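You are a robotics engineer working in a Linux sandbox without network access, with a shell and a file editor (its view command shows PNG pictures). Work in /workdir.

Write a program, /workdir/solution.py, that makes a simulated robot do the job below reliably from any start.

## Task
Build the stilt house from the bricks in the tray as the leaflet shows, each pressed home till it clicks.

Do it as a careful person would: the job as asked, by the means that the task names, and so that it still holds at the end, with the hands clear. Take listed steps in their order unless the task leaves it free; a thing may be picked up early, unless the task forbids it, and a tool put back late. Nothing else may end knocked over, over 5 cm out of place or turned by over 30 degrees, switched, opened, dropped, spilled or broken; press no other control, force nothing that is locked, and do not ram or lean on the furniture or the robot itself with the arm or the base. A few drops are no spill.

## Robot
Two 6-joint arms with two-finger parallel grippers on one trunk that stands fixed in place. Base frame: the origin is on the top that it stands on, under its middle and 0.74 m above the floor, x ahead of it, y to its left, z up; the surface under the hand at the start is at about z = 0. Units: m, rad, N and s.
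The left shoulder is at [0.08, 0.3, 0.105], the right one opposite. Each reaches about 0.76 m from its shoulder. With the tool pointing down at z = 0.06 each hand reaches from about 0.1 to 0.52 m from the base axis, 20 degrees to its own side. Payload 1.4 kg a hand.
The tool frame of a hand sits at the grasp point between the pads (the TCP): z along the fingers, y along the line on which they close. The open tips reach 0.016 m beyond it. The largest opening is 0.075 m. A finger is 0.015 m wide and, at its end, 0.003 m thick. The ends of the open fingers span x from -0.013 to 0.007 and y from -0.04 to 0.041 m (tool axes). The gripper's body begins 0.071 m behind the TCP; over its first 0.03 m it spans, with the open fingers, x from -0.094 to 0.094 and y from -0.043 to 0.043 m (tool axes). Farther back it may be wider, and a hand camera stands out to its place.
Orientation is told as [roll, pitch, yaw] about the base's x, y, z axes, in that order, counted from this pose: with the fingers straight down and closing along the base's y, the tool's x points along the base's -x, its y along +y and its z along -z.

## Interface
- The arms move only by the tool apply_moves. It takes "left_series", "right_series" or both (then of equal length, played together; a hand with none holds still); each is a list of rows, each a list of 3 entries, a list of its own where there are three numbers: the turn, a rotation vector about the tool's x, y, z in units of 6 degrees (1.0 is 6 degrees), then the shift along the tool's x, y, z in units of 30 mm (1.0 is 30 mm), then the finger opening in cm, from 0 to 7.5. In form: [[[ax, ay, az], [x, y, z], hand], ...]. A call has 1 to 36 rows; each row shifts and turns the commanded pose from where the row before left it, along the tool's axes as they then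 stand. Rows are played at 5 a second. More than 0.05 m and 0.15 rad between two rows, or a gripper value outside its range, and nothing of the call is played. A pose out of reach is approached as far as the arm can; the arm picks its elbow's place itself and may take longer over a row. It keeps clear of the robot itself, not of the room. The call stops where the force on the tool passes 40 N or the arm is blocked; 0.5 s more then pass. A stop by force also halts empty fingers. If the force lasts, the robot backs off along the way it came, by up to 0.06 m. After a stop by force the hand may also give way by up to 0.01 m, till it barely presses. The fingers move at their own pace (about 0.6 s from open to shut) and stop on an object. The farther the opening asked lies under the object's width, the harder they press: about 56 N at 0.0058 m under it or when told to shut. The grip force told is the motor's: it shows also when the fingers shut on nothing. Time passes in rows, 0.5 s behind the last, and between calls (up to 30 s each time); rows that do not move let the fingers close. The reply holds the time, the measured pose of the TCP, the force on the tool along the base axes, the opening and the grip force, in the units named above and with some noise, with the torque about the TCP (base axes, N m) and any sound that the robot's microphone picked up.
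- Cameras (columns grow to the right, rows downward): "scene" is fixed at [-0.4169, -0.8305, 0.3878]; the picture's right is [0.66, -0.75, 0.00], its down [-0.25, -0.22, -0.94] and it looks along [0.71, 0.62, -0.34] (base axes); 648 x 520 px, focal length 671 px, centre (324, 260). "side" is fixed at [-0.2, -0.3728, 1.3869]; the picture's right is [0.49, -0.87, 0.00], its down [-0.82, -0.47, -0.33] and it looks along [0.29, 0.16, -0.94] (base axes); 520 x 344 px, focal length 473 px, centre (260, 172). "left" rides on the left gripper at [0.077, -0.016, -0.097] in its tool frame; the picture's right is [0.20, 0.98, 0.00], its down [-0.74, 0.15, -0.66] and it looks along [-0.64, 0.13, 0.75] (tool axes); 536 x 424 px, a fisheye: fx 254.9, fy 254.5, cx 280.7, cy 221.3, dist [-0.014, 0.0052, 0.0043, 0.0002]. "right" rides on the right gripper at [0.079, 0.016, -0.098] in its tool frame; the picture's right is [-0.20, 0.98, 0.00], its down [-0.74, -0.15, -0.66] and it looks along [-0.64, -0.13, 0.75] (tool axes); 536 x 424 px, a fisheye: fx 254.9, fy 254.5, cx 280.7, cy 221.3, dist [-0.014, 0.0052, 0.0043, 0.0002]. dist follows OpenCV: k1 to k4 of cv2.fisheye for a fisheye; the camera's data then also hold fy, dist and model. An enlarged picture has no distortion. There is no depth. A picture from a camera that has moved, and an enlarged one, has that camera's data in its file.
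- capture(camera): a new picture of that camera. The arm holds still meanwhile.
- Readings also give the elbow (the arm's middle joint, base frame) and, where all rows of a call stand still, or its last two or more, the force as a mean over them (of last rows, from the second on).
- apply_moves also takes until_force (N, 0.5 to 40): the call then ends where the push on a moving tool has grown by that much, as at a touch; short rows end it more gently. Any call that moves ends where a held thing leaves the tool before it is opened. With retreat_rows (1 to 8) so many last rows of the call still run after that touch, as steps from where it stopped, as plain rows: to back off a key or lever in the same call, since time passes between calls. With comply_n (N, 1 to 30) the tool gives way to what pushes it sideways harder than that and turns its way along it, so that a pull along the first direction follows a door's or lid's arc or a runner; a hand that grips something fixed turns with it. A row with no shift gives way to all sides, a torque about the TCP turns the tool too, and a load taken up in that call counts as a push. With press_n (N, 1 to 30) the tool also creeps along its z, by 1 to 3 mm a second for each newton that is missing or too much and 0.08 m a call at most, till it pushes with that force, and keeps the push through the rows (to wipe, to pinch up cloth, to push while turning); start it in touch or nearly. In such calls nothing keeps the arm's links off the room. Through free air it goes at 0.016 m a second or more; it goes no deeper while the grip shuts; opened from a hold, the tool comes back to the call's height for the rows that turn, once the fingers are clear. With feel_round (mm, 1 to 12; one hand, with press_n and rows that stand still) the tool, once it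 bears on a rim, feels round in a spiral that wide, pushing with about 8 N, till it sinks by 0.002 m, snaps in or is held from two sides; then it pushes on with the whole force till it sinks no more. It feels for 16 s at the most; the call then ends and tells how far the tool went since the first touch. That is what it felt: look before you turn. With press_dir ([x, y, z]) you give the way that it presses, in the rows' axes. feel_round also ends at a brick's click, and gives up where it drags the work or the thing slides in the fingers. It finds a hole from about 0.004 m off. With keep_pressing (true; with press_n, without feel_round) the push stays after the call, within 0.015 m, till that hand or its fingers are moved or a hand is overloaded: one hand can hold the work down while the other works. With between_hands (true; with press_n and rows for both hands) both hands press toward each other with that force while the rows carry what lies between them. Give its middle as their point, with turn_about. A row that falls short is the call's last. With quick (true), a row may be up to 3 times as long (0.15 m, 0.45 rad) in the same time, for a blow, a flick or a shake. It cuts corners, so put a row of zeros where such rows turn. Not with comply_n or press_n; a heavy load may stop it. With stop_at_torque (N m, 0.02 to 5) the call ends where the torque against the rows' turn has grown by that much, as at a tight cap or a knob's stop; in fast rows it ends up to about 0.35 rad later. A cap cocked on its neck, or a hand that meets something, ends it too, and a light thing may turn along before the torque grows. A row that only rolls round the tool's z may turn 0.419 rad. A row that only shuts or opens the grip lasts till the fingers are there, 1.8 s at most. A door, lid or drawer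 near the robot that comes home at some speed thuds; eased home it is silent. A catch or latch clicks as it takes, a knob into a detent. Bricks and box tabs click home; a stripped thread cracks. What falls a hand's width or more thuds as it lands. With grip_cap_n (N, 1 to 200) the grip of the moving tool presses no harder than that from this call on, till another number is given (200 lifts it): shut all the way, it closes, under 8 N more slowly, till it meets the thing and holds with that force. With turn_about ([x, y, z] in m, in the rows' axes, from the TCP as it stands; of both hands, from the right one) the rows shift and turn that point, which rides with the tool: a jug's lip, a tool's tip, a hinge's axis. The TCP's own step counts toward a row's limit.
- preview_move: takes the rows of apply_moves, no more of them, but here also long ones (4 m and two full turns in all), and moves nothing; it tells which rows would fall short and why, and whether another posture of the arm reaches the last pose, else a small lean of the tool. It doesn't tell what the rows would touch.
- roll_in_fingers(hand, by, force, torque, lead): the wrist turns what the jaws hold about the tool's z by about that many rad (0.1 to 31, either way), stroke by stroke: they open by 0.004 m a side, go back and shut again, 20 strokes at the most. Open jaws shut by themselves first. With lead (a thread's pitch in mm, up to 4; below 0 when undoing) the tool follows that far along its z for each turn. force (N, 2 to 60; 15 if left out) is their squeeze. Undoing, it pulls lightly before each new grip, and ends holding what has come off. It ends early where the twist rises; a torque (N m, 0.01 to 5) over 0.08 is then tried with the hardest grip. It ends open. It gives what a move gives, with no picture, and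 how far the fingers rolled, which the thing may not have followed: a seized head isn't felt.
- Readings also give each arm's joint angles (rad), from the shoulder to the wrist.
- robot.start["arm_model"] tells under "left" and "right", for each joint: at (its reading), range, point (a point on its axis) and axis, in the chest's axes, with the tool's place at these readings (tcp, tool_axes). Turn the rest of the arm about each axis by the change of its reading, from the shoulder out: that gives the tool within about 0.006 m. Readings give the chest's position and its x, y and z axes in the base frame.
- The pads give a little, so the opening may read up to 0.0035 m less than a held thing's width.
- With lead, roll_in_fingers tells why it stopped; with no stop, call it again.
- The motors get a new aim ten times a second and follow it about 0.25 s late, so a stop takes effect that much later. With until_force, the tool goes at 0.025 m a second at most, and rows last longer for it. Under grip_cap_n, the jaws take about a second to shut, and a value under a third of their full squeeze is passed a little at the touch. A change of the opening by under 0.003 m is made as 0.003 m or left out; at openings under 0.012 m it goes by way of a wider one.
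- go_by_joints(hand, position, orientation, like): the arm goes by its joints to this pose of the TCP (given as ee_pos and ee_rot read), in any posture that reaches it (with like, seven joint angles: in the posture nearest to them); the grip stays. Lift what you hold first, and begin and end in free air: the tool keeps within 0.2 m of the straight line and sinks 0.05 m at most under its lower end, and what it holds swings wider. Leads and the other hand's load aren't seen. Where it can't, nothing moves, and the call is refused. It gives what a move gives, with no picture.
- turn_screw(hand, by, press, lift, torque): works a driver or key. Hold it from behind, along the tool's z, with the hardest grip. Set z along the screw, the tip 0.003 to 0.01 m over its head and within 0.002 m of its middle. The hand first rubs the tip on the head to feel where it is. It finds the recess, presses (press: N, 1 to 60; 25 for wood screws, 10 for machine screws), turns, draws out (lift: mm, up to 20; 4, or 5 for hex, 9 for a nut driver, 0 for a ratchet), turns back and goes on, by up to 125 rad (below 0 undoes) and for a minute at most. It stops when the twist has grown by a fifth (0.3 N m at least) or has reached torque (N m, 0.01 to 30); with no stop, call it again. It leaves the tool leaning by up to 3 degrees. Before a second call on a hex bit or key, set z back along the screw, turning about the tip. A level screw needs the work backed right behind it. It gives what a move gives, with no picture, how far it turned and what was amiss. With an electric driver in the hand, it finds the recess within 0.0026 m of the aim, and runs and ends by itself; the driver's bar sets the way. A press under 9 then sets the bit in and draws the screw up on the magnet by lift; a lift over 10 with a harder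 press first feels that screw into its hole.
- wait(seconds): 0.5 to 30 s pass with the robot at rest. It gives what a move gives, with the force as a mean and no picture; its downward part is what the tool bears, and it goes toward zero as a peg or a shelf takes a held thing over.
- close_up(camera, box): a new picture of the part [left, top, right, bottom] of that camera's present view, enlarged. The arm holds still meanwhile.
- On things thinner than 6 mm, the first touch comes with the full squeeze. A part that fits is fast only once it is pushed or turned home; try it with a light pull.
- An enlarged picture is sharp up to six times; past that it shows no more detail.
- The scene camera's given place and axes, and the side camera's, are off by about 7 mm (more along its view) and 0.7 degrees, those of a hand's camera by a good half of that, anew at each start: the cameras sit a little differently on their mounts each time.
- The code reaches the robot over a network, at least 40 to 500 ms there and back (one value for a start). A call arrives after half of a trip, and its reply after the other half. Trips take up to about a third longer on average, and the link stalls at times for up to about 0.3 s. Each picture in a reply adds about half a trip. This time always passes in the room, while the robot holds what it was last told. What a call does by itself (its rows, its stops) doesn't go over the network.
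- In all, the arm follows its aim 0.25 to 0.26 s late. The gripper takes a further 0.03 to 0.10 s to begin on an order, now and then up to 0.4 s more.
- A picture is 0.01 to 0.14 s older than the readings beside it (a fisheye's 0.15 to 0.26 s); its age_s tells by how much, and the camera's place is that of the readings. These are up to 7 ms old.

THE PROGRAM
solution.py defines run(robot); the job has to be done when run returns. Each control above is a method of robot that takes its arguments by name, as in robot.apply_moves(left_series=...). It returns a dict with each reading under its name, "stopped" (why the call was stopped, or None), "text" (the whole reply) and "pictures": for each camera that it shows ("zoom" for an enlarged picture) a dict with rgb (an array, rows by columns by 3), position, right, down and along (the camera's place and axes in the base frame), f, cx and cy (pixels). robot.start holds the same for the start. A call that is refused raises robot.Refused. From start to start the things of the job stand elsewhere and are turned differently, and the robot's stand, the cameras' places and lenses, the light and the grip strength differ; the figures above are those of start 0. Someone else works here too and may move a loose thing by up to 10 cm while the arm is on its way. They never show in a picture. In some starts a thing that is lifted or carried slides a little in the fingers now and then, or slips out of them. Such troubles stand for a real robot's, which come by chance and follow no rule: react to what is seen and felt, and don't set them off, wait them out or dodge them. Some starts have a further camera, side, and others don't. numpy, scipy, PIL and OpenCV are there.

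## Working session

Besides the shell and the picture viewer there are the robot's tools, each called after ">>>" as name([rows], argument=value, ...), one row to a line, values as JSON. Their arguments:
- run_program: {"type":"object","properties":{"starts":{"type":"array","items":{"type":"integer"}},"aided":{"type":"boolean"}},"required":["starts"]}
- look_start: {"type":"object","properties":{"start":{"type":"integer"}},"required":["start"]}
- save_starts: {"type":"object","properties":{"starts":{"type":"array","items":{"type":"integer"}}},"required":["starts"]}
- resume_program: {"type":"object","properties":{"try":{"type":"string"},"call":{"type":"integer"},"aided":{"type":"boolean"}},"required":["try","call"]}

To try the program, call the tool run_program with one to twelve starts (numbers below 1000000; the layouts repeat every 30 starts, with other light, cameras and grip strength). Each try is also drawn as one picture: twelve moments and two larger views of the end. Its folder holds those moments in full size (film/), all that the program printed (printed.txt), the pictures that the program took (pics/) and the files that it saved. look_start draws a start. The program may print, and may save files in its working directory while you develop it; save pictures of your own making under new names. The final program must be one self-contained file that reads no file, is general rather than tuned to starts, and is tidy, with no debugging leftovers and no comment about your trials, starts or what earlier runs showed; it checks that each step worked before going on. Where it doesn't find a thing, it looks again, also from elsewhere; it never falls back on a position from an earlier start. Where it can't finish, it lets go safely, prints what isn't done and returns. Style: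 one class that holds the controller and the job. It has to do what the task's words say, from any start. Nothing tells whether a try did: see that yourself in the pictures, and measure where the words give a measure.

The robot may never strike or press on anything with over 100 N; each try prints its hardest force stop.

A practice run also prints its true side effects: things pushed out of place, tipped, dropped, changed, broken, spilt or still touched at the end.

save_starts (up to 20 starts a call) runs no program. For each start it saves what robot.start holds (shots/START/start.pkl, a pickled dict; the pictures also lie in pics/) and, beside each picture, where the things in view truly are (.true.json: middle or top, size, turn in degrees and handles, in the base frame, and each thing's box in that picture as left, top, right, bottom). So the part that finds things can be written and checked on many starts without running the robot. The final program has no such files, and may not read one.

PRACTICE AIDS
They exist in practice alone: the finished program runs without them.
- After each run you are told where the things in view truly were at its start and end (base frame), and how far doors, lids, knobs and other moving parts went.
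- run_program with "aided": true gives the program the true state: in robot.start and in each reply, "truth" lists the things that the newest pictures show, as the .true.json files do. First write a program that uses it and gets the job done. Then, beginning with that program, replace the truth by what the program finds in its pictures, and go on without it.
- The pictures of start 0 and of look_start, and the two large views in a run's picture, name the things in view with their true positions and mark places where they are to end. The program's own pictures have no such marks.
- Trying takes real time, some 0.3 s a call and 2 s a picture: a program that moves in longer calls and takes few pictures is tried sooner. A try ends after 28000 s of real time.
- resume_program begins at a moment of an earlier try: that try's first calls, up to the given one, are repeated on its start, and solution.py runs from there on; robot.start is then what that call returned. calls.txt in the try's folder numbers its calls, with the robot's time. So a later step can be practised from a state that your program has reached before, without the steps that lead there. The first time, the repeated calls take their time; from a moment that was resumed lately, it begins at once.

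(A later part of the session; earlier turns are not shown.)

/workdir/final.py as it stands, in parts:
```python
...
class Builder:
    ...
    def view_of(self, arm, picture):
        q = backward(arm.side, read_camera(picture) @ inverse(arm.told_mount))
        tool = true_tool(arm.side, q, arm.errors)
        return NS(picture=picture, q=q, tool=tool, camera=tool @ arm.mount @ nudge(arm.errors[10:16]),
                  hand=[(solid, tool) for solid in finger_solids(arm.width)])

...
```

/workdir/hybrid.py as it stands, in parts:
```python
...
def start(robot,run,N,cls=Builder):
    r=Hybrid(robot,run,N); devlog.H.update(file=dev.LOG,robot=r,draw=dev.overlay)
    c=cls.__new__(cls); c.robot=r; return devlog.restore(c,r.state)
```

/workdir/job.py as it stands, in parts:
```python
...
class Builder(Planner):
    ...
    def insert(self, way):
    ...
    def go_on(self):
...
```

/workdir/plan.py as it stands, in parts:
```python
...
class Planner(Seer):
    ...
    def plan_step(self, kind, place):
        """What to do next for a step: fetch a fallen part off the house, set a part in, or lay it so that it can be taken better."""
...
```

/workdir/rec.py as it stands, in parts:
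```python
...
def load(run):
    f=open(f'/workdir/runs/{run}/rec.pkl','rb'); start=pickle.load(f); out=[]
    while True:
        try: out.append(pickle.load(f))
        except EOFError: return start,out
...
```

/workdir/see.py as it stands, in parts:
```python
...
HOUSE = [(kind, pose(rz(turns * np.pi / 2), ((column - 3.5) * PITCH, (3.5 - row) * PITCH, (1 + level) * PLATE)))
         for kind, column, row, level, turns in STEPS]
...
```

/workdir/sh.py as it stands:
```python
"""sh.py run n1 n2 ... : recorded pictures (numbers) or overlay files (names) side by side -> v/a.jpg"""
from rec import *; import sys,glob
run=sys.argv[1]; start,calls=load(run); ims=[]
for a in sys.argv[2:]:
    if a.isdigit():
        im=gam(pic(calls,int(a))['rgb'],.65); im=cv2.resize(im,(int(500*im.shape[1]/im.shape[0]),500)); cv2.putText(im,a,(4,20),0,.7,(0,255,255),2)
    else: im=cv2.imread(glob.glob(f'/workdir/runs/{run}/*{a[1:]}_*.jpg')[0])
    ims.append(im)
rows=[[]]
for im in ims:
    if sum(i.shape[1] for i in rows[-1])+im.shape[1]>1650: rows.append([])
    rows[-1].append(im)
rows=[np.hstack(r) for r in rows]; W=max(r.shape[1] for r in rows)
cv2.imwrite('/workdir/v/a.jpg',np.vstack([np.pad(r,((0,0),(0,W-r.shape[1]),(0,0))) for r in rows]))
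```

```bash
cd /workdir && cat plan.py
```

```text
from see import *

TABLE = box((-1, 2), (-2, 2), (-0.1, 0))
# Loose parts may stand anywhere below this; hands travel above it.
CLUTTER = box((-1, 2), (-2, 2), (-0.1, 0.046))
FORCES, HARDEST = (6, 12, 18, 24, 29, 33), 33.5
# The opening at which the fingertips stand on neighbouring studs.
NARROW = 0.013


def hand_pose(point, low, turn, lean):
    """The tool's pose with its pads over a point and its tips at a height, leaning toward its camera."""
    R = rz(turn) @ ry(-lean) @ DOWN
    tip = np.r_[point[:2] + 0.005 * R[:2, 2], low + 0.0065 * abs(np.sin(lean))]
    return pose(R, tip - TIP * R[:, 2])


def stud_grip(shape, along, turn, lean, cost):
    """A grip across a plate's rows of studs, which needs no room beside the plate."""
    T = hand_pose(np.array([along, 0]), PLATE + 0.0016, turn, np.radians(lean))
    return NS(T=T, width=2 * (shape.studs[-1, 1] + STUD_RADIUS), cost=cost + abs(lean) / 30, on_studs=True)


def building_grips(kind):
    """The ways to hold a part while it is pressed home: the tool's pose in its frame, the width and a cost."""
    shape, grips = SHAPES[kind], []

    def add(across, x, low, cost, leans=(0, 14)):
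        for turn in (0, np.pi):
            for lean in leans:
                T = hand_pose(np.array([x, 0]), low, turn + np.pi / 2 * (across == "x"), np.radians(lean))
                grips.append(NS(T=T, width=2 * shape.half[int(across == "y")], cost=cost + abs(lean) / 30, on_studs=False))

    if kind in ("brown", "blue"):
        for across in "xy":
            add(across, 0, 0.0095, 0, (0, 14, 27))
    elif kind == "grey":
        add("y", -0.004, 0.0085, 0)
        add("y", 0.001, 0.0085, 0, (27,))
    elif kind == "red":
        add("y", 0.003, 0.003, 0)
    elif shape.window:
        add("y", 0, shape.height - 0.01, 0)
        add("x", 0, shape.height - 0.012, 0.8)
    else:
        add("y", 0, 0.0015, 0)
        grips += [stud_grip(shape, 0, turn, 0, 1.5) for turn in (0, np.pi)]
    return grips


def carrying_grips(shape, lying, leans):
    """The ways to take up a part as it lies, in the same form; the last of them stay above the tray's rim."""
    centre, corners, grips = apply(lying, shape.centre), apply(lying, shape.corners), []
    floor, top = corners[:, 2].min(), corners[:, 2].max() - STUD_HEIGHT * upright(lying)
    for axis in (0, 1):
        if abs(lying[2, axis]) > 0.2 or shape.half[axis] > 0.033:
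            continue
        turn = np.arctan2(lying[1, axis], lying[0, axis]) - np.pi / 2
        way, half = rz(turn)[:, 0], shape.half[axis]
        room = max(0, np.ptp(corners @ way) / 2 - 0.01)
        alongs = {a for a in (0, 0.005, -0.005, 0.018, -0.018, room, -room) if abs(a) <= room}
        low = max(0.0015, (top - floor - 0.011) * (0.3 * axis if shape.slope else 1))
        for tips, along, lean, flip in product({low, max(low, 0.0085), max(low, 0.012)}, alongs, leans, (0, np.pi)):
            T = inverse(lying) @ hand_pose(centre + along * way, floor + tips, turn + flip, np.radians(lean))
            pads = apply(T, [(0, side * (half - 0.001), TIP - 0.005) for side in (1, -1)])
            if tips == low or (pads @ shape.planes[:, :3].T + shape.planes[:, 3]).max() < 0:
                cost = 25 * abs(along) + abs(lean) / 40 + 0.3 * (half > 0.03) + 0.5 * (shape.slope and axis == 0) + 300 * (tips - low)
                grips.append(NS(T=T, width=2 * half, cost=cost, on_studs=False))
    if upright(lying) and shape.height == PLATE:
        for along in (0, PITCH, -PITCH):
            grips += [stud_grip(shape, along, turn, lean, 2 + 25 * abs(along)) for turn in (0, np.pi) for lean in (0, 14, -14)]
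    return sorted(grips, key=lambda grip: grip.cost)


def dragging_grips(shape, lying, outward):
    """The ways to stand the lowest edge of the nearly shut fingertips on top of a part, in the same form."""
    up = shape.planes[:, :3] @ lying[2, :3]
    rise = (-(shape.planes @ np.r_[shape.centre, 1])[up > 0.1] / up[up > 0.1]).min()
    top = apply(lying, shape.centre) + (0, 0, rise + 0.5 * STUD_HEIGHT * upright(lying))
    for lean, roll, turn in product((0, 25, 42, 52, 58, 64), (0, 90, -90), (0, -15, 15)):
        R = rz(outward + np.radians(turn)) @ ry(-np.radians(lean)) @ rz(np.radians(roll)) @ DOWN
        tips = np.array([(x, y, TIP) for x in (-0.006, 0.0067) for y in (-0.008, 0.008)]) @ R.T
        T = pose(R, top - tips[tips[:, 2] < tips[:, 2].min() + 0.002].mean(0))
        yield NS(T=inverse(lying) @ T, width=NARROW, cost=lean / 40 + abs(turn) / 60, on_studs=False)


def better_rests(shape, lying, grip):
    """The poses over the origin in which a lying part in this grip can be let go, to end upright or nearer to it."""
    axis, poses = grip.T[:3, 1], []
    for rest in (T for rest in shape.rests for T in alike(shape, rest)):
        if rest[2, 2] > lying[2, 2] + 0.5 and abs(rest[2, :3] @ axis) < 0.1:
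            for short in (0, 0.2, -0.2):
                T = centred(shape, rest @ pose(rotation(short * axis)))
                if -(T @ grip.T)[2, 2] > 0.55 and apply(T @ grip.T, [(-0.094, 0, -0.046), (0.1, 0, -0.085)])[:, 2].min() > 0.004:
                    poses.append(T)
                    break
    return poses


def footholds(built):
    """The points of a house where the fingertips can stand on two or four treads, each with the span that they bridge."""
    return [((a + b) / 2, b - a) for shape, place in built for a, b in combinations(apply(place, shape.treads), 2)
            if norm(b - a) < 1.5 * PITCH and abs(b[2] - a[2]) < 1e-4 and np.prod((b - a)[:2]) > -1e-6]


def cheapest(plans):
    return min(filter(None, plans), key=lambda plan: plan.cost, default=None)


def bearing(arm, point):
    """The direction of a point from an arm's foot."""
    return np.arctan2(*(point - foot(arm.side))[1::-1])


class Planner(Seer):
    # ------------------------------------------------------------ planning

    def fixtures(self):
        return ROBOT + [(shape, self.tray) for shape in RIMS + [LEAFLET] if self.tray is not None]

    def things(self, but=None):
        """All that a hand has to keep clear of, except the table and the tray's floor."""
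        return self.fixtures() + self.house() + self.loose(but)

    def posture(self, arm, T, room=0.05):
        """The posture for a tool pose if the arm has room to spare there."""
        if joint_room(backward(arm.side, T)) > room - 0.2:
            q = joints_for(arm, T)
            if joint_room(q) > room:
                return q

    def above(self, arm, T, rise):
        """The posture with the tool raised over T; it leans outward where the wrist can't keep it as it is."""
        T, tilt = shift(z=rise) @ T, rotation(-0.015 * rz(bearing(arm, T[:3, 3]))[:, 1])
        for _ in range(50):
            q = self.posture(arm, T, 0.03)
            if q is not None:
                return q
            T = pose(tilt @ T[:3, :3], T[:3, 3])
        raise RuntimeError("a place is out of reach")

    def hand_at(self, arm, T, opening):
        """Balls that stand for the hand."""
        return moved_balls(T, arm.points[:, :4] + np.outer(arm.points[:, 4], (0, opening / 2, 0, 0)))

    def room(self, arm, q, solids, enough=0.015):
        """How far the hand and what it holds are from solids, and from the robot, at a posture."""
        tool, held = true_tool(arm.side, q, arm.errors), arm.held
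        balls = self.hand_at(arm, tool, held.width if held else max(arm.width, arm.opening))
        if held:
            balls = np.vstack([balls, moved_balls(tool @ held.T, outline_points(held.shape))])
        return min(clearance(balls, solids, enough), own_room(arm.side, q) + enough)

    def reach(self, arm, T, width, solids, gaps, floor=0):
        """How the empty hand can be at T round a thing of this width: the opening and a cost, or None."""
        q = self.posture(arm, T)
        if q is None or own_room(arm.side, q) < 0.003 or self.posture(arm, shift(z=0.008) @ T, 0.03) is None:
            return None
        if clearance(self.hand_at(arm, T, width), solids + [(TABLE, shift(z=floor))], 0.004) < 0.0007:
            return None
        gaps = np.minimum(gaps, (0.075 - width) / 2)
        rooms = [min(g, clearance(self.hand_at(arm, T, width + 2 * g), solids, 0.006)) for g in gaps]
        best = int(np.argmax(rooms))
        if rooms[best] < 0.0009:
            return None
        cost = 0.003 / rooms[best] + 0.08 / joint_room(q) + 0.2 * abs(q[5]) + 100 * max(0, 0.015 - own_room(arm.side, q))
        return NS(q=q, opening=width + 2 * gaps[best], cost=cost + self.doubt * self.random.random())

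    def ways_in(self, arm, kind, place, built, base, others):
        """The good grips with which an arm can set a part into its place, each with the part's pose there."""
        ways, house = [], placed(built, base)
        for grip in building_grips(kind):
            for T in alike(SHAPES[kind], place):
                tool = base @ T @ grip.T
                how = self.reach(arm, tool, grip.width, self.fixtures() + house + others,
                                 (0.0017,) if grip.on_studs else (0.005, 0.0035, 0.002))
                if how:
                    eye = inverse(tool @ arm.mount)
                    points = apply(eye @ base @ T, SHAPES[kind].corners)
                    blind = np.any([hidden(shape, eye @ P, points) for shape, P in house], 0).mean()
                    pushing = how.q + HARDEST * leverage(arm.side, how.q, (0, 0, TIP)) * GIVE
                    tight = 150 * max(0, 0.015 - own_room(arm.side, pushing)) + 40 * max(0, 0.03 - joint_room(pushing))
                    cost = grip.cost + how.cost + 4 * blind + 10 * (blind > 0.5) + tight
                    ways.append(NS(arm=arm, shape=SHAPES[kind], grip=grip, place=T, opening=how.opening, cost=cost))
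        ways.sort(key=lambda way: way.cost)
        return [way for way in ways if way.cost < ways[0].cost + 1.5]

    def ways_to_press(self, arm, shape, place, middle):
        """Ways to stand the fingertips on the house over a built part, from a point of it outward."""
        spots = [(point, span) for point, span in footholds(self.built)
                 for x, y, z in [apply(inverse(place), point)] if z > 0.005 and (np.abs((x, y)) < shape.half).all()]
        for point, span in sorted(spots, key=lambda spot: norm((spot[0] - middle)[:2]) - 0.01 * spot[0][2]):
            ways = []
            for turn, lean in product(np.arange(4) * np.pi / 2, (0, 0.2)):
                T, opening = hand_pose(point, point[2], turn, lean), NARROW * (abs(span @ rz(turn)[:, 1]) > PITCH / 2)
                how = self.reach(arm, self.base @ shift(z=0.002) @ T, opening, self.things(), (0.001,))
                if how:
                    ways.append(NS(T=T, point=point, opening=opening, cost=how.cost + 10 * lean))
            if ways:
                yield cheapest(ways)

    def choose_front(self):
        """Turn the plan on the square base so that every step is within easy reach."""
        def cost(base):
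            built, total = self.built[:1], 0
            for kind, place in HOUSE:
                ways = self.ways_in(self.right, kind, place, built, base, [])
                total, built = total + (ways[0].cost if ways else 30), built + [(SHAPES[kind], place)]
            return total

        self.base = min(alike(SHAPES["green"], self.base), key=cost)

    def way_to_take(self, arm, part, grip, T=None):
        T, gaps = part.T if T is None else T, (0.004, 0.003) if grip.on_studs else (0.007, 0.005, 0.0035, 0.0025)
        floor = lowest(part.shape, T) if part.perched and T is part.T else self.floor(T[:3, 3])
        return self.reach(arm, shift(z=floor - lowest(part.shape, T)) @ T @ grip.T, grip.width, self.things(part), gaps, floor)

    def worth_trying(self, arm, part, grip):
        """Whether an arm hasn't yet tried twice to take a part where it lies, with a grip of this kind."""
        return sum(plan.arm is arm and plan.grip.width == grip.width and norm(T[:3, 3] - part.T[:3, 3]) < 0.02
                   and abs((T @ plan.grip.T)[:3, 1] @ (part.T @ grip.T)[:3, 1]) > 0.8 for plan, T in self.tried) < 2

    def plan_direct(self, parts, ways):
        """The best part to take and set in at once: the part, the way in and the opening for taking it."""
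        plans = []
        for part in parts:
            for way in ways if upright(part.T) else ():
                how = self.worth_trying(way.arm, part, way.grip) and self.way_to_take(way.arm, part, way.grip)
                if how:
                    plans.append(NS(part=part, arm=way.arm, grip=way.grip, way=way, opening=how.opening, cost=way.cost + how.cost))
        return cheapest(plans)

    def free_spots(self, part, shunned):
        """Points in and before the tray where a part has room, the roomiest and nearest first."""
        solids, spots = self.things(part), []
        for point in apply(self.tray, [(x, y, 0) for x in np.arange(-0.25, 0.12, 0.02) for y in np.arange(-0.35, 0.36, 0.02)]):
            point[2] = self.floor(point)
            room = clearance(np.array([np.r_[point[:2], point[2] + 0.002, 0]]), solids, 0.09)
            room = min(room, clearance(np.array([np.r_[point[:2], TRAY + 0.002, 0.025]]), self.house() + shunned, 0.09))
            if room > part.shape.half.min() + 0.008 and point[0] > 0.11:
                spots.append((norm(point - part.T[:3, 3]) * 2 - 20 * min(room - norm(part.shape.half), 0.02) + 0.3 * (point[2] == 0), point))
        return [point for _, point in sorted(spots, key=lambda spot: spot[0])]

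    def ways_to_carry(self, part, righting=False, lying=None):
        """The best few ways for each arm to take a part up, each with a pose in which it can be let go."""
        shape, lying, takes = part.shape, part.T if lying is None else lying, []
        grips = carrying_grips(shape, lying, (38, 44, 50, -32, -38, -44) if righting else (0, 15, -15, 30, -25, 44))
        for arm in self.arms:
            found = (NS(arm=arm, grip=grip, rest=rest, opening=how.opening, cost=grip.cost + how.cost + 0.5 * (arm is self.left) - 3 * rest[2, 2])
                     for grip in grips if self.worth_trying(arm, part, grip)
                     for rest in (better_rests(shape, lying, grip) if righting else [centred(shape, lying)])
                     for how in [self.way_to_take(arm, part, grip, lying)] if how)
            takes += islice(found, 8)
        return sorted(takes, key=lambda take: take.cost)

    def moves(self, part, takes, ways=(), shunned=()):
        """Plans for setting a part down elsewhere, if need be so that one of these ways in can take it from there."""
        outline, solids, plans = outline_points(part.shape), self.things(part), []
        for point in self.free_spots(part, list(shunned)) if takes else ():
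            for turn in np.arange(0, 2 * np.pi, np.pi / 6):
                spot = pose(rz(turn), point)
                handy = [take for take in takes if joint_room(backward(take.arm.side, spot @ take.rest @ take.grip.T)) > 0.05]
                if not handy or ways and not any(joint_room(backward(way.arm.side, spot @ handy[0].rest @ way.grip.T)) > 0.1 for way in ways):
                    continue
                if clearance(moved_balls(spot @ handy[0].rest, outline), solids) < 0.009:
                    continue
                after = [way.cost + how.cost for way in ways[:4] for how in [self.way_to_take(way.arm, part, way.grip, spot @ handy[0].rest)] if how]
                for take in handy if after or not ways else ():
                    there = self.way_to_take(take.arm, part, take.grip, spot @ take.rest)
                    if there:
                        plans.append(NS(part=part, arm=take.arm, grip=take.grip, way=None, opening=take.opening, spot=spot @ take.rest,
                                        release=there.opening, cost=take.cost + there.cost + min(after, default=0)))
                        break
            if len(plans) > 15:
                break
        return plans

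    def plan_righting(self, part):
        """How to turn a lying part toward upright, or else to lay it anew so that this can be done."""
        return (cheapest(self.moves(part, self.ways_to_carry(part, True)))
                or cheapest(move for move in self.moves(part, self.ways_to_carry(part)) if self.ways_to_carry(part, True, move.spot)))

    def ways_for(self, kind, place):
        return (self.ways_in(self.right, kind, place, self.built, self.base, self.loose())
                or self.ways_in(self.left, kind, place, self.built, self.base, self.loose()))

    def plan_step(self, kind, place):
        """What to do next for a step: fetch a fallen part off the house, set a part in, or lay it so that it can be taken better."""
        ways, parts = self.ways_for(kind, place), [part for part in self.parts if part.kind == kind]
        fetch = cheapest(move for part in self.parts if part.perched for move in self.moves(part, self.ways_to_carry(part)))
        if fetch or not ways:
            return fetch
        return (self.plan_direct(parts, ways)
                or cheapest(move for part in parts if upright(part.T) for move in self.moves(part, self.ways_to_carry(part), ways))
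                or cheapest(self.plan_righting(part) for part in parts if not upright(part.T)))

    def drags(self, part):
        """Plans for drawing a part by its top to where it can be taken up, the shortest first."""
        outline, solids = outline_points(part.shape), self.things(part)
        start = shift(z=self.floor(part.T[:3, 3]) - lowest(part.shape, part.T)) @ part.T
        least = min(0.003, clearance(moved_balls(start, outline), solids)) - 0.0005
        hands = [(grip.cost + how.cost, arm, grip) for arm in self.arms for grip in dragging_grips(part.shape, part.T, bearing(arm, part.T[:3, 3]))
                 for how in [self.worth_trying(arm, part, grip) and self.way_to_take(arm, part, grip)] if how]
        hands.sort(key=lambda hand: hand[0])
        for length, turn in product((0.03, 0.06, 0.1, 0.14, 0.18, 0.22, 0.26), heading(self.tray) + np.arange(24) * np.pi / 12) if hands else ():
            way = [shift(*along * rz(turn)[:, 0]) @ start for along in np.arange(0.01, length + 0.005, 0.01)]
            if all(clearance(moved_balls(T, outline), solids) > least for T in way) and self.ways_to_carry(part, lying=way[-2]):
                for cost, arm, grip in hands:
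                    if all(self.way_to_take(arm, part, grip, T) for T in way):
                        yield NS(part=part, arm=arm, grip=grip, opening=NARROW, step=way[-1] @ inverse(start), cost=cost + 10 * length)
                        break

    def plan_dragging(self, kind):
        parts = [part for part in self.parts if part.kind == kind]
        return cheapest(plan for part in parts for plan in islice(self.drags(part), 2))

    def plan_clearing(self, kind, place):
        """How to move a part that stands in the way of a step."""
        points = [part.T[:3, 3] for part in self.parts if part.kind == kind]
        if points and not self.ways_for(kind, place):
            points = [(self.base @ place)[:3, 3]]
        pairs = [(norm((part.T[:3, 3] - point)[:2]) - norm(part.shape.half), part, point) for part in self.parts for point in points]
        for away, part, point in sorted(pairs, key=lambda pair: pair[0]):
            if away < 0.09 and norm(part.T[:3, 3] - point) > 0:
                plan = cheapest(self.moves(part, self.ways_to_carry(part), shunned=[(drum(*point[:2], 0.08, (0, 0.1)), EYE)]))
                if plan:
                    return plan
```

```bash
cd /workdir && cat devlog.py rec.py && ls -la runs/042_start213/*.pkl && cat > t65.py <<'E'
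import sys,os; os.makedirs('/tmp/w',exist_ok=True); os.chdir('/tmp/w'); sys.path.insert(0,'/workdir')
from hybrid import *
import time
class X(Builder):
    def scan_house(s,arm,kind):
        # offline: reuse recorded pictures
        import rec
        f=open('/workdir/runs/042_start213/rec.pkl','rb'); pickle.load(f); R={}
        for n in range(1,232):
            x=pickle.load(f)
            if n in(230,231):
                r=x[2]
                for p in r['pictures'].values(): p['rgb']=cv2.imdecode(p['rgb'],cv2.IMREAD_UNCHANGED)
                R[n]=r
        s.snapshot=lambda arm: s.view_of(arm,R[230]['pictures'][arm.name])
        s.look=lambda arm,*a: s.lastview
        t=time.time(); Builder.scan_house(s,arm,kind); print('time',time.time()-t)
        print([(p.kind,(p.T[:3,3]*1e3).round(),p.perched) for p in s.parts])
        plan=s.plan_step(*HOUSE[len(s.built)-1]); print(plan and (plan.arm.name,plan.grip,plan.spot,plan.cost))
        raise KeyboardInterrupt
    def look(s,*a):
        s.lastview=super().look(*a); return s.lastview
try: start(None,'042_start213',231,X).go_on()
except KeyboardInterrupt: pass
E
python3 t65.py; tail -20 /tmp/w/log.txt; python3 sh.py 042_start213 230 231
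```

```text
"""development-only logging; build.py drops every line that holds log( or overlay("""
import time, pickle
H = dict(file=None, robot=None, draw=None)
def log(*a):
    if H['file']:
        r = H['robot']
        if a[0] == 'STEP':
            pickle.dump({k: v for k, v in a[2].__dict__.items() if k not in ('robot', 'press_held', 'seat', 'W')}, open('state_%d.pkl' % r.n, 'wb')); a = a[:2]
        print('%4d %4.0f %3.0f' % (r.n, r.clock, time.process_time()), *a, file=H['file'], flush=True)
def overlay(name, *fits):
    if H['draw']: H['draw']('%04d_%s' % (H['robot'].n, name), *fits)
def restore(c, path):
    import geo
    c.__dict__.update(pickle.load(open(path, 'rb')))
    c.__dict__.setdefault('clicks', 0); c.__dict__.pop('clicked', None); c.__dict__.pop('last_way', None); c.__dict__.setdefault('doubt', 0); c.tried = []
    c.__dict__.setdefault('random', geo.np.random.default_rng(0))
    if 'unheard' not in c.__dict__: c.unheard, c.clicks, c.clicks_before = 0, len(c.built) - 1, 0
    import see
    c.built = [(geo.SHAPES[k], T) for k, (s, T) in zip(['green'] + [k for k, _ in see.HOUSE], c.built)]
    for a in c.arms:
        if a.command is None: a.command = a.q
    for p in c.parts: p.shape = geo.SHAPES[p.kind]; p.__dict__.setdefault('perched', False)
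    return c
from body import *
import pickle
def load(run):
    f=open(f'/workdir/runs/{run}/rec.pkl','rb'); start=pickle.load(f); out=[]
    while True:
        try: out.append(pickle.load(f))
        except EOFError: return start,out
def commands(start,calls,name='right'):
    side=1 if name=='right' else -1; T=read_tool(start,name); out=[]
    for i,(c,k,r) in enumerate(calls):
        if c=='go_by_joints' and k['hand']==name: o=k['orientation']; T=pose(rz(o[2])@ry(o[1])@rx(o[0])@DOWN,k['position'])
        elif c=='apply_moves' and name+'_series' in k:
            for w,p,g in k[name+'_series']: T=T@nudge(np.r_[np.radians(6)*np.array(w),.03*np.array(p)])
        else: continue
        if isinstance(r,dict): out.append((i+1,backward(side,T),backward(side,read_tool(r,name)),r))
    return out
def pic(calls,n):
    p=dict(next(iter(calls[n-1][2]['pictures'].values()))); p['rgb']=cv2.imdecode(p['rgb'],1); return p
def gam(rgb,g=.7): return (255*(rgb[...,::-1]/255.)**g).astype('uint8')
-rw-r--r-- 1 agent agent 74790396 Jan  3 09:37 runs/042_start213/rec.pkl
-rw-r--r-- 1 agent agent  2596444 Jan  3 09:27 runs/042_start213/state_115.pkl
-rw-r--r-- 1 agent agent  2597199 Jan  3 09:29 runs/042_start213/state_140.pkl
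-rw-r--r-- 1 agent agent  2597148 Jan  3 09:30 runs/042_start213/state_169.pkl
-rw-r--r-- 1 agent agent  2597096 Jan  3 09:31 runs/042_start213/state_194.pkl
time 1.1166207790374756
[('red', array([412.,  46.,   5.]), False), ('blue', array([296., 215.,   2.]), False), ('yellow', array([304., 119.,   2.]), False), ('yellow', array([287., 293.,  -1.]), False), ('beige', array([376., 169.,   6.]), False), ('white', array([243.,  87.,   5.]), False), ('red', array([ 476., -446.,    5.]), False), ('black', array([ 125., -422.,    0.]), False), ('beige', array([ 319., -434.,    7.]), False), ('grey', array([ 264., -273.,    4.]), False), ('white', array([ 463., -322.,    4.]), False), ('brown', array([ 339., -138.,   16.]), True)]
('right', namespace(T=array([[-0.  ,  1.  ,  0.  , -0.  ],
       [ 1.  , -0.  ,  0.  , -0.  ],
       [ 0.  ,  0.  , -1.  ,  0.02],
       [ 0.  ,  0.  ,  0.  ,  1.  ]]), width=np.float64(0.0316), cost=np.float64(0.0), on_studs=False), array([[ 0.28, -0.96, -0.  ,  0.35],
       [ 0.96,  0.28,  0.  , -0.25],
       [-0.  , -0.  ,  1.  ,  0.  ],
       [ 0.  ,  0.  ,  0.  ,  1.  ]]), np.float64(-1.3705388740490452))
 206  310   2    width 30.7 of 31.6 58.2
 209  315   2    held 0.56 [-0.19 19.14 -0.39 -2.2  -0.47 -0.29]
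 212  321   2 PLAN brown ('brown', 'right', 'direct', array([332.23,  47.08]), np.float64(2.0), 'lean 0')
 215  326   3    rows 0.54 0.25 254 252
 215  326   3    locate 0.54 [ 0.21  0.19 15.21 -4.25 -4.67 -2.14]
 217  329   3    locate 0.51 [ 0.14 -0.04  2.17  1.13  0.4   0.89]
 218  332   3    rehearse [-10.63   3.55  -4.49   0.01   0.85   3.31]
 219  334   3    rehearse [-2.16 -0.42  3.6   0.24  0.35  0.43]
 220  337   3    at grip [ 0.06 -0.77 -0.52 -0.47  0.24  0.68]
 221  339   3    width 30.7 of 31.6 57.5
 224  344   3    held 0.33 [-0.27 11.69  1.38  0.03 -0.27 -2.32]
 224  344   3    measure 0.46 off [-3.32  1.15  3.24 -9.75 -1.7  47.95] level 43.4 F1 house [-1.54 -0.95  0.24 -0.64]
 225  346   3    stopped stopped in row 6 (right hand): the held thing left the tool; the commanded pose is now the measured one []
 226  347   3 TROUBLE the right arm was stopped None None
 231  352   5    rows 0.47 0.33 2812 2746
 231  352   5    house 0.47 [-0.75 -4.15 -0.02  0.13 -1.22 -0.2 ]
 231  352   6    sides 0.58 0.36  0.58 0.36 0.0
 231  352   6    perched brown [ 297. -142.   51.] -0.0 0.58 20.0
 231  352   6    sides 0.54 0.46  141.47 87.42 1.0
 231  352   6    perched brown [ 339. -138.   16.] 1.0 0.54 1.6
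```

View /workdir/v/a.jpg

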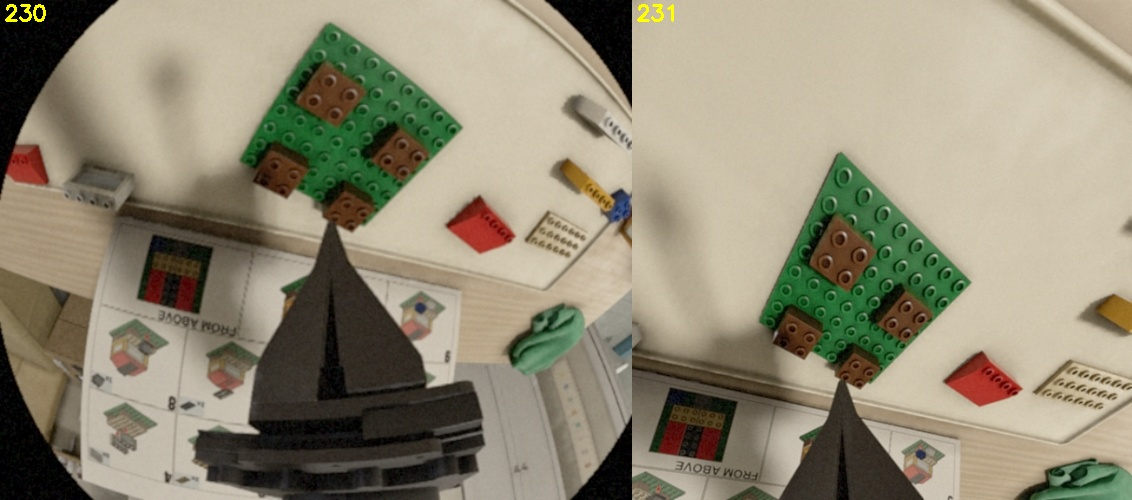

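```bash
cd /workdir && cat > x3.py <<'E'
import sys; sys.path.insert(0,'/workdir')
import os; os.environ['OMP_NUM_THREADS']=os.environ['OPENBLAS_NUM_THREADS']='1'
from hybrid import *; import traceback
cv2.setNumThreads(1)
def run(robot):
    try: start(robot,'042_start213',229,Builder).go_on()
    except BaseException: log(traceback.format_exc())
E
cp x3.py solution.py
```

```text
(no output)
```

>>> resume_program(try="042_start213", call=229)

```text
start 213: the program ran to its end; ended at 1265 s after 541 calls; force stops 1, the hardest at 40 N; side effects: none; picture: runs/043_start213/film.png
truly, at the start (base frame, m): green base plate middle [0.362, -0.119, 0.009], turned 74.0 degrees; brown two-by-two brick middle [0.338, -0.528, 0.012], turned -99.0 degrees; brown two-by-two brick middle [0.285, -0.355, 0.016], turned 93.0 degrees; brown two-by-two brick middle [0.443, 0.122, 0.016], turned -165.0 degrees; brown two-by-two brick middle [0.312, -0.285, 0.016], turned 93.0 degrees; beige three-by-six building plate middle [0.3, -0.444, 0.009], turned 170.0 degrees; beige three-by-six building plate middle [0.371, 0.16, 0.009], turned -88.0 degrees; white one-by-four window frame middle [0.236, 0.082, 0.025], turned -86.0 degrees; white one-by-four window frame middle [0.449, -0.333, 0.025], turned -92.0 degrees; yellow one-by-four window frame middle [0.296, 0.115, 0.025], turned -90.0 degrees; yellow one-by-four window frame middle [0.285, 0.286, 0.021], turned 15.0 degrees; red three-by-four sloped brick middle [0.451, -0.459, 0.016], turned 5.0 degrees; red three-by-four sloped brick middle [0.401, 0.039, 0.016], turned -16.0 degrees; black two-by-four building plate middle [0.106, -0.427, 0.005], turned -15.0 degrees; grey two-by-two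 sloped brick middle [0.25, -0.282, 0.016], turned 92.0 degrees; blue two-by-two brick middle [0.291, 0.209, 0.016], turned 55.0 degrees
truly, at the end (base frame, m): green base plate middle [0.363, -0.121, 0.009], turned 76.0 degrees; brown two-by-two brick middle [0.355, -0.086, 0.022], turned 76.0 degrees; brown two-by-two brick middle [0.401, -0.164, 0.022], turned 76.0 degrees; brown two-by-two brick middle [0.339, -0.148, 0.022], turned 166.0 degrees; brown two-by-two brick middle [0.417, -0.102, 0.022], turned 166.0 degrees; beige three-by-six building plate middle [0.384, -0.102, 0.035], turned 166.0 degrees; beige three-by-six building plate middle [0.372, -0.148, 0.035], turned 166.0 degrees; white one-by-four window frame middle [0.371, -0.123, 0.057], turned -105.0 degrees; white one-by-four window frame middle [0.417, -0.135, 0.057], turned 76.0 degrees; yellow one-by-four window frame middle [0.404, -0.09, 0.057], turned 166.0 degrees; yellow one-by-four window frame middle [0.384, -0.168, 0.057], turned 166.0 degrees; red three-by-four sloped brick middle [0.388, -0.152, 0.086], turned -104.0 degrees; red three-by-four sloped brick middle [0.4, -0.106, 0.086], turned 76.0 degrees; black two-by-four building plate middle [0.394, -0.129, 0.099], turned -14.0 degrees; grey two-by-two sloped brick middle [0.316, -0.109, 0.022], turned 166.0 degrees; blue two-by-two brick middle [0.304, -0.156, 0.022], turned -14.0 degrees
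All parts are in their places.
```

```bash
cd /workdir && python3 build.py && cp final.py solution.py && cp final.py final_043.py; head -40 runs/043_start213/log.txt | tail -12 | cut -c1-170;  for d in runs/043*; do echo -n "${d: -3}: "; awk '/ SET /{printf "%s%s ", substr($5,1,3), $6; after=1} / STEP /{after=0} /   tips/{printf (after?"M":"t")} /push .*(pop)/{printf "p"} /TROUBLE/{printf "!"}' $d/log.txt; echo; done; grep -n "stopped\|TROUBLE\|perched" runs/043_start213/log.txt | cut -c1-220
```

```text
final.py 2095 lines
 233  352   6    perched brown [ 298. -141.   51.] -0.0 0.52 20.0
 234  352   6    sides 0.57 0.48  149.63 92.86 1.0
 234  352   6    perched brown [ 339. -138.   16.] 1.0 0.57 1.2
 238  364   7 PLAN brown ('brown', 'right', array([ 345.85, -252.61]), array([ 339.3 , -138.42]), np.float64(-1.4), 'lean 0')
 241  369   8    sides 0.58 0.50  137.56 86.50 1.0
 241  369   8    rows 0.58 0.30 257 228
 241  369   8    locate 0.58 [-0.19 -0.44 -4.75  1.44  0.63 -0.03]
 243  371   8    sides 0.58 0.51  142.68 90.99 1.0
 243  371   8    locate 0.58 [-0.25 -0.42  8.38 -0.15  0.53 -0.54]
 244  374   8    rehearse [ 4.38 -0.08 -6.43 -0.34 -0.81  1.45]
 245  377   8    at grip [-2.05 -4.62 -3.32 -0.36  0.3   0.16]
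 246  378   8    width 30.7 of 31.6 58.3
213: !bro1 bei1 bei1 whi1 whi1 yel1 yel1 red1 MMred1 bla1 gre1 blu1 
24: 225  346   3    stopped stopped in row 6 (right hand): the held thing left the tool; the commanded pose is now the measured one []
25: 226  347   3 TROUBLE the right arm was stopped None None
29: 233  352   6    perched brown [ 298. -141.   51.] -0.0 0.52 20.0
31: 234  352   6    perched brown [ 339. -138.   16.] 1.0 0.57 1.2
279: 566  912  38    stopped stopped in row 4 (right hand): the force on the tool passed its limit at 40 N (the readings are from after the stop); the commanded pose is now the measured one []
```

View /workdir/runs/043_start213/film.png

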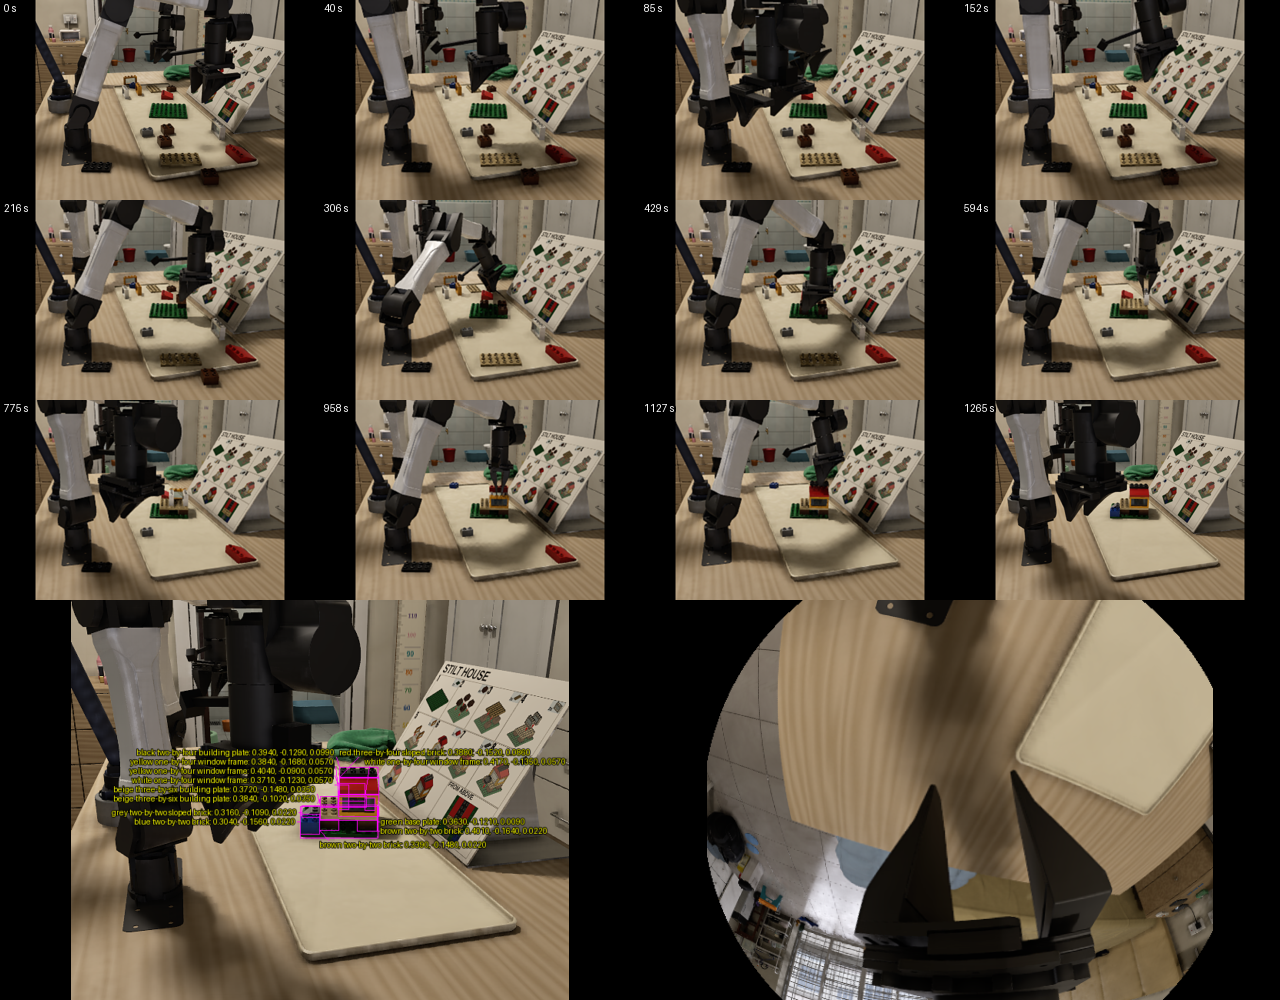

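```bash
cd /workdir && sed -n 262,345p runs/043_start213/log.txt | cut -c1-175
```

```text
 539  873  36    measure 0.43 off [-20.09 -15.71  -2.61  -1.15  -1.2    8.2 ] level 3.0 F7 house [ 0.31 -0.14 -0.19 -0.19]
 541  875  36    measure 0.47 off [-15.1   -6.27  -7.18  -3.35   0.33  19.01] level 14.0 F-2 house [ 1.61  0.01 -0.28  0.25]
 543  878  36    measure 0.41 off [-23.14 -18.18   3.06  -1.09  -1.25   8.22] level 2.9 F8 house [-2.9   0.04 -0.11 -0.05]
 545  880  37    measure 0.46 off [-16.45  -8.04  -2.88  -3.23   0.95  19.35] level 14.3 F-3 house [ 3.58 -0.25 -0.12  0.05]
 547  884  37    measure 0.44 off [-31.19 -20.83  -1.76   0.15  -0.35   8.72] level 3.1 F9 house [-1.39  0.39  0.18 -0.23]
 549  885  37    measure 0.47 off [-25.73 -12.82  -3.44  -0.54   2.08  20.55] level 15.2 F-2 house [ 0.47  0.08  0.1  -0.05]
 551  889  37    measure 0.44 off [-29.33 -14.63  -4.85  -0.76  -1.93   8.62] level 3.2 F16 house [ 1.85 -0.61 -0.33 -0.5 ]
 553  891  37    measure 0.48 off [-25.08  -7.96  -7.68  -2.09  -0.97  21.32] level 16.1 F-2 house [-0.16  0.3   0.31  0.69]
 555  893  37    held 0.47 [  0.6  -42.36  -1.95   0.26  -0.37   0.65]
 555  893  38    measure 0.49 off [-25.85 -49.09  -4.82   0.14  -3.4   40.13] level 34.2 F-3 house [-0.53  1.28  1.7   0.08]
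 556  896  38    rehearse [ 3.68 -1.17  0.07  0.42 -0.56 -0.44]
 557  896  38    measure 0.47 off [-1.4   1.84  1.96 -1.97 -2.21  9.2 ] level 4.6 F1 house [-1.71 -1.34 -1.23 -0.11]
 559  899  38    measure 0.47 off [-12.47  -7.72  -4.02   2.5   -2.76   5.44] level 0.5 F6 house [ 0.24 -0.01 -0.07 -0.07]
 561  902  38    measure 0.47 off [-9.21 -6.98  4.05 -1.17  0.42  4.59] level -0.2 F5 house [-0.16 -0.24 -0.1  -0.32]
 563  905  38    measure 0.47 off [-8.32 -2.75 -1.02 -0.43  0.14  4.1 ] level -0.6 F5 house [ 4.   -0.03 -0.02 -0.1 ]
 564  908  38    push 6 None [-0.1, -0.7, 9.2] [0.0, 0.09, 0.01] tilt [ 4.76 -4.23 -0.07 -0.16  1.03 -2.64]
 565  910  38    push 12 None [-2.2, -1.0, 15.9] [0.04, -0.04, -0.03] tilt [ 2.71 -2.36  0.13 -0.07  1.24 -1.9 ]
 566  912  38    stopped stopped in row 4 (right hand): the force on the tool passed its limit at 40 N (the readings are from after the stop); the commanded pose is now the me
 567  912  38    push 18 None [0.2, -0.4, 0.0] [-0.01, -0.07, 0.0] tilt [ 5.07 -2.28  2.    0.58  0.09 -0.11]
 568  912  38    measure 0.46 off [-5.66 -0.87 -1.41 -0.37  0.11  0.79] level -3.9 F0 house [-0.32  0.45  0.43  0.12]
 569  915  38    push 24 None [1.5, -0.2, 28.4] [-0.1, 0.22, 0.06] tilt [-10.62  10.58   5.58   3.26   1.55   4.47]
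 570  915  39    measure 0.44 off [ 0.88  3.48 -2.89 -0.23 -0.14  0.34] level -4.2 F28 house [ 1.36  2.52 -3.07 -4.32]
 571  918  39    push 24 click [-0.4, -2.0, 26.3] [0.02, 0.08, 0.11] tilt [-15.45  11.45   1.95   5.16   0.01   5.67]
 572  920  39    push 24 None [-1.6, -1.7, 25.2] [0.04, -0.08, 0.07] tilt [-15.02  11.41   3.9    2.52   2.43   6.  ]
 573  922  39    push 0 None [-1.2, -0.6, -1.8] [0.02, -0.06, -0.04] tilt [ 3.32 -4.35  1.96  0.74 -0.09 -0.18]
 574  922  39    measure 0.46 off [-3.69 -2.65 -1.26 -0.34  0.11  0.7 ] level -3.9 F-2 house [-1.6  -2.37  2.9   4.46]
 577  925  39    glance 0.44 [-2.56  1.23  0.87 -0.05]
 577  925  39    inspect 0.48 [-3.57 -1.64 -0.71  0.62 -0.08 -0.59]
 577  925  39 SET red 1 -0.6
 577  925  39    tips [-24.    32.    88.83] 0.0 5.531134455446839
 580  931  39    glance 0.42 [-10.43  -0.5    0.86   1.79]
 582  936  39    push 6 None [0.9, 0.8, 8.8] [-0.01, 0.01, -0.03] tilt [ 4.87  4.82  1.14  1.64 -0.64  1.84]
 583  938  39    push 12 None [1.2, -1.2, 15.3] [-0.01, -0.03, 0.0] tilt [ 4.72  8.69  1.    1.92 -0.59  2.3 ]
 584  940  39    push 18 None [-0.9, -0.9, 21.4] [0.06, -0.02, -0.01] tilt [ 5.3   9.67 -0.96  2.43 -0.17  2.64]
 585  942  39    push 24 None [-0.9, -1.9, 26.0] [0.1, -0.05, -0.05] tilt [11.44 20.58 -3.    4.7  -0.76  5.81]
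 586  945  39    push 29 None [1.4, 0.2, 32.0] [0.11, -0.03, -0.04] tilt [ 9.02 33.42  2.31  5.32 -0.85  8.22]
 587  946  39    push 0 None [-3.0, -1.5, -2.2] [0.06, 0.0, -0.02] tilt [-8.49 15.12  5.02  1.66  0.36  0.9 ]
 588  948  39    tips [40.  32.  74.9] 0.013 3.71286012874613
 591  952  39    glance 0.39 [ 9.24  1.15 -1.58 -1.98]
 593  958  40    push 6 click [-1.1, 0.6, 9.7] [0.02, -0.04, -0.01] tilt [-3.86 -4.44 -0.63 -0.89  0.97 -1.15]
 594  959  40    push 0 None [-0.8, -0.4, 0.1] [0.06, -0.02, -0.01] tilt [-1.95 -2.41  0.39  0.01  0.85 -1.93]
 595  961  40 STEP 12
 595  961  40 PLAN red ('red', 'right', array([ 413.05, -409.71]), array([ 476.42, -447.31]), np.float64(4.2), 'lean 15')
 598  964  41    rows 0.43 0.26 381 382
 598  964  41    locate 0.43 [ -0.16   0.32 -15.56  -6.83  -1.     0.3 ]
 600  967  41    locate 0.47 [-0.33 -0.14  1.42  0.45 -0.68 -0.07]
 601  970  41    rehearse [ 1.7  -2.39 -2.32 -0.81  0.05 -2.08]
 602  972  41    rehearse [ 1.88  1.56 -0.2   1.07  0.75 -0.02]
 603  975  41    at grip [ 0.27  2.49  2.27  1.23 -0.01  1.23]
 604  977  41    width 62.6 of 63.6 57.5
 607  982  41    held 0.50 [ 0.54  3.19  0.14 -0.77 -0.37  0.7 ]
 610  988  41 PLAN red ('red', 'right', 'direct', array([ 413.03, -409.72]), np.float64(2.3), 'lean 0')
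 613  994  42    rows 0.50 0.32 365 355
 613  994  42    locate 0.50 [-0.03 -0.11 -9.03 -1.59 -2.64  1.15]
 615  997  42    locate 0.49 [ 0.13 -0.04  0.43  0.1  -0.51  0.17]
 616 1000  42    rehearse [ 0.89  1.42 -0.03  0.86  0.34  1.28]
 617 1003  42    at grip [ 2.43 -0.97  3.24 -0.01 -0.84  0.83]
 618 1005  42    width 62.9 of 63.6 58.1
 621 1013  42    held 0.46 [ 0.52 11.93 -5.15  1.52 -0.28 -0.49]
 621 1013  42    measure 0.45 off [-7.93 -4.22 -5.08 12.11 -0.7  29.98] level 25.2 F-2 house [ 5.69 -2.24 -0.62  0.06]
 622 1016  42    rehearse [ 0.08 -6.22 -0.1  -0.35 -0.1  -0.84]
 623 1016  42    measure 0.43 off [ 1.71  4.38  2.09 -0.37 -0.69  9.66] level 5.0 F2 house [-1.67  0.09  1.16 -0.05]
 625 1020  43    measure 0.42 off [ 4.26 -4.69 -2.13  7.81 -0.71  3.72] level -1.0 F11 house [ 1.3  -0.17  0.07 -0.18]
 627 1023  43    measure 0.42 off [ 10.42 -19.37   2.65  -0.01   0.     4.44] level -0.6 F12 house [-3.29  0.08  0.11 -0.37]
 628 1025  43    push 6 None [3.7, 3.3, 14.8] [-0.18, 0.34, -0.1] tilt [ 5.72 12.65  0.85 -0.13  0.55 -3.44]
 629 1028  43    push 12 None [-1.0, 0.6, 18.1] [-0.19, 0.36, -0.05] tilt [ 5.8   9.7   0.69 -0.5   0.74 -3.29]
 630 1030  43    push 18 None [0.1, -0.1, 24.2] [-0.21, 0.52, -0.1] tilt [ 1.23  4.55  0.69 -0.75  0.96 -2.87]
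 631 1030  43    measure 0.42 off [ 4.92 -5.96  4.62 -0.03  0.09  4.29] level -0.4 F24 house [-3.8  -0.28 -1.28 -0.56]
 632 1032  43    push 0 None [4.4, 3.5, 3.9] [-0.09, 0.11, -0.03] tilt [ 8.35  4.83  0.31  0.63 -0.22 -3.94]
 634 1034  43    measure 0.41 off [ 1.63 -5.23 -2.53 -0.19  1.53  4.75] level 0.1 F11 house [ 2.25 -0.16 -0.23  0.17]
 636 1038  43    measure 0.42 off [  7.68 -10.02   1.27  -0.07   0.03   4.17] level -0.7 F9 house [-0.34  0.32 -0.11  0.18]
 637 1040  43    push 6 None [2.3, 1.6, 12.9] [-0.15, 0.26, -0.09] tilt [ 3.16  6.59  2.6  -0.22  0.02 -2.76]
 638 1042  43    push 12 None [3.5, 2.6, 21.0] [-0.19, 0.45, -0.13] tilt [ 1.29  6.51  0.71 -0.54  0.41 -2.55]
 639 1045  43    push 18 None [1.8, 0.4, 24.7] [-0.18, 0.54, -0.12] tilt [-2.73  6.34  0.93 -0.99  1.14 -1.82]
 640 1045  44    measure 0.41 off [ 4.85 -9.03  3.09 -0.05  0.12  4.05] level -0.7 F25 house [-3.67 -0.52 -1.29 -1.02]
 641 1047  44    push 0 None [2.1, 2.8, 2.4] [-0.04, 0.09, -0.04] tilt [ 5.23  6.66  2.49  0.44 -0.26 -3.49]
 643 1050  44    measure 0.43 off [ 4.34 -2.8  -5.38  0.33 -0.16  3.32] level -1.3 F10 house [ 4.58  0.11 -0.09 -0.09]
 644 1052  44    push 6 None [-1.6, -0.4, 10.7] [0.06, -0.08, -0.04] tilt [-2.11 -0.77  9.39 -0.03  0.4  -2.08]
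 645 1054  44    push 12 None [-0.5, -0.1, 17.7] [0.05, -0.03, 0.0] tilt [-3.98 -0.85  7.49 -0.34  0.89 -1.66]
 646 1056  44    push 18 None [1.3, 0.8, 23.3] [0.09, 0.1, -0.06] tilt [-3.92 -1.81  5.44 -0.86  1.31  1.42]
 647 1056  44    measure 0.41 off [ 1.79 -4.57 -2.48  0.08 -0.01  0.49] level -4.1 F23 house [-2.49 -0.75 -1.56 -0.66]
 648 1059  44    push 18 None [-0.1, -0.1, 23.2] [0.02, -0.03, -0.19] tilt [-5.62 -1.96 28.54 -0.72  1.05  1.53]
 649 1061  44    push 18 None [-2.9, -2.2, 20.5] [0.14, -0.57, -0.03] tilt [-14.77   3.62   6.38   1.82   3.56   1.01]
 650 1064  44    push 18 None [1.1, -1.9, 22.4] [0.14, -0.1, 0.0] tilt [-10.87  -0.11   3.91   1.25  -1.2    1.31]
```

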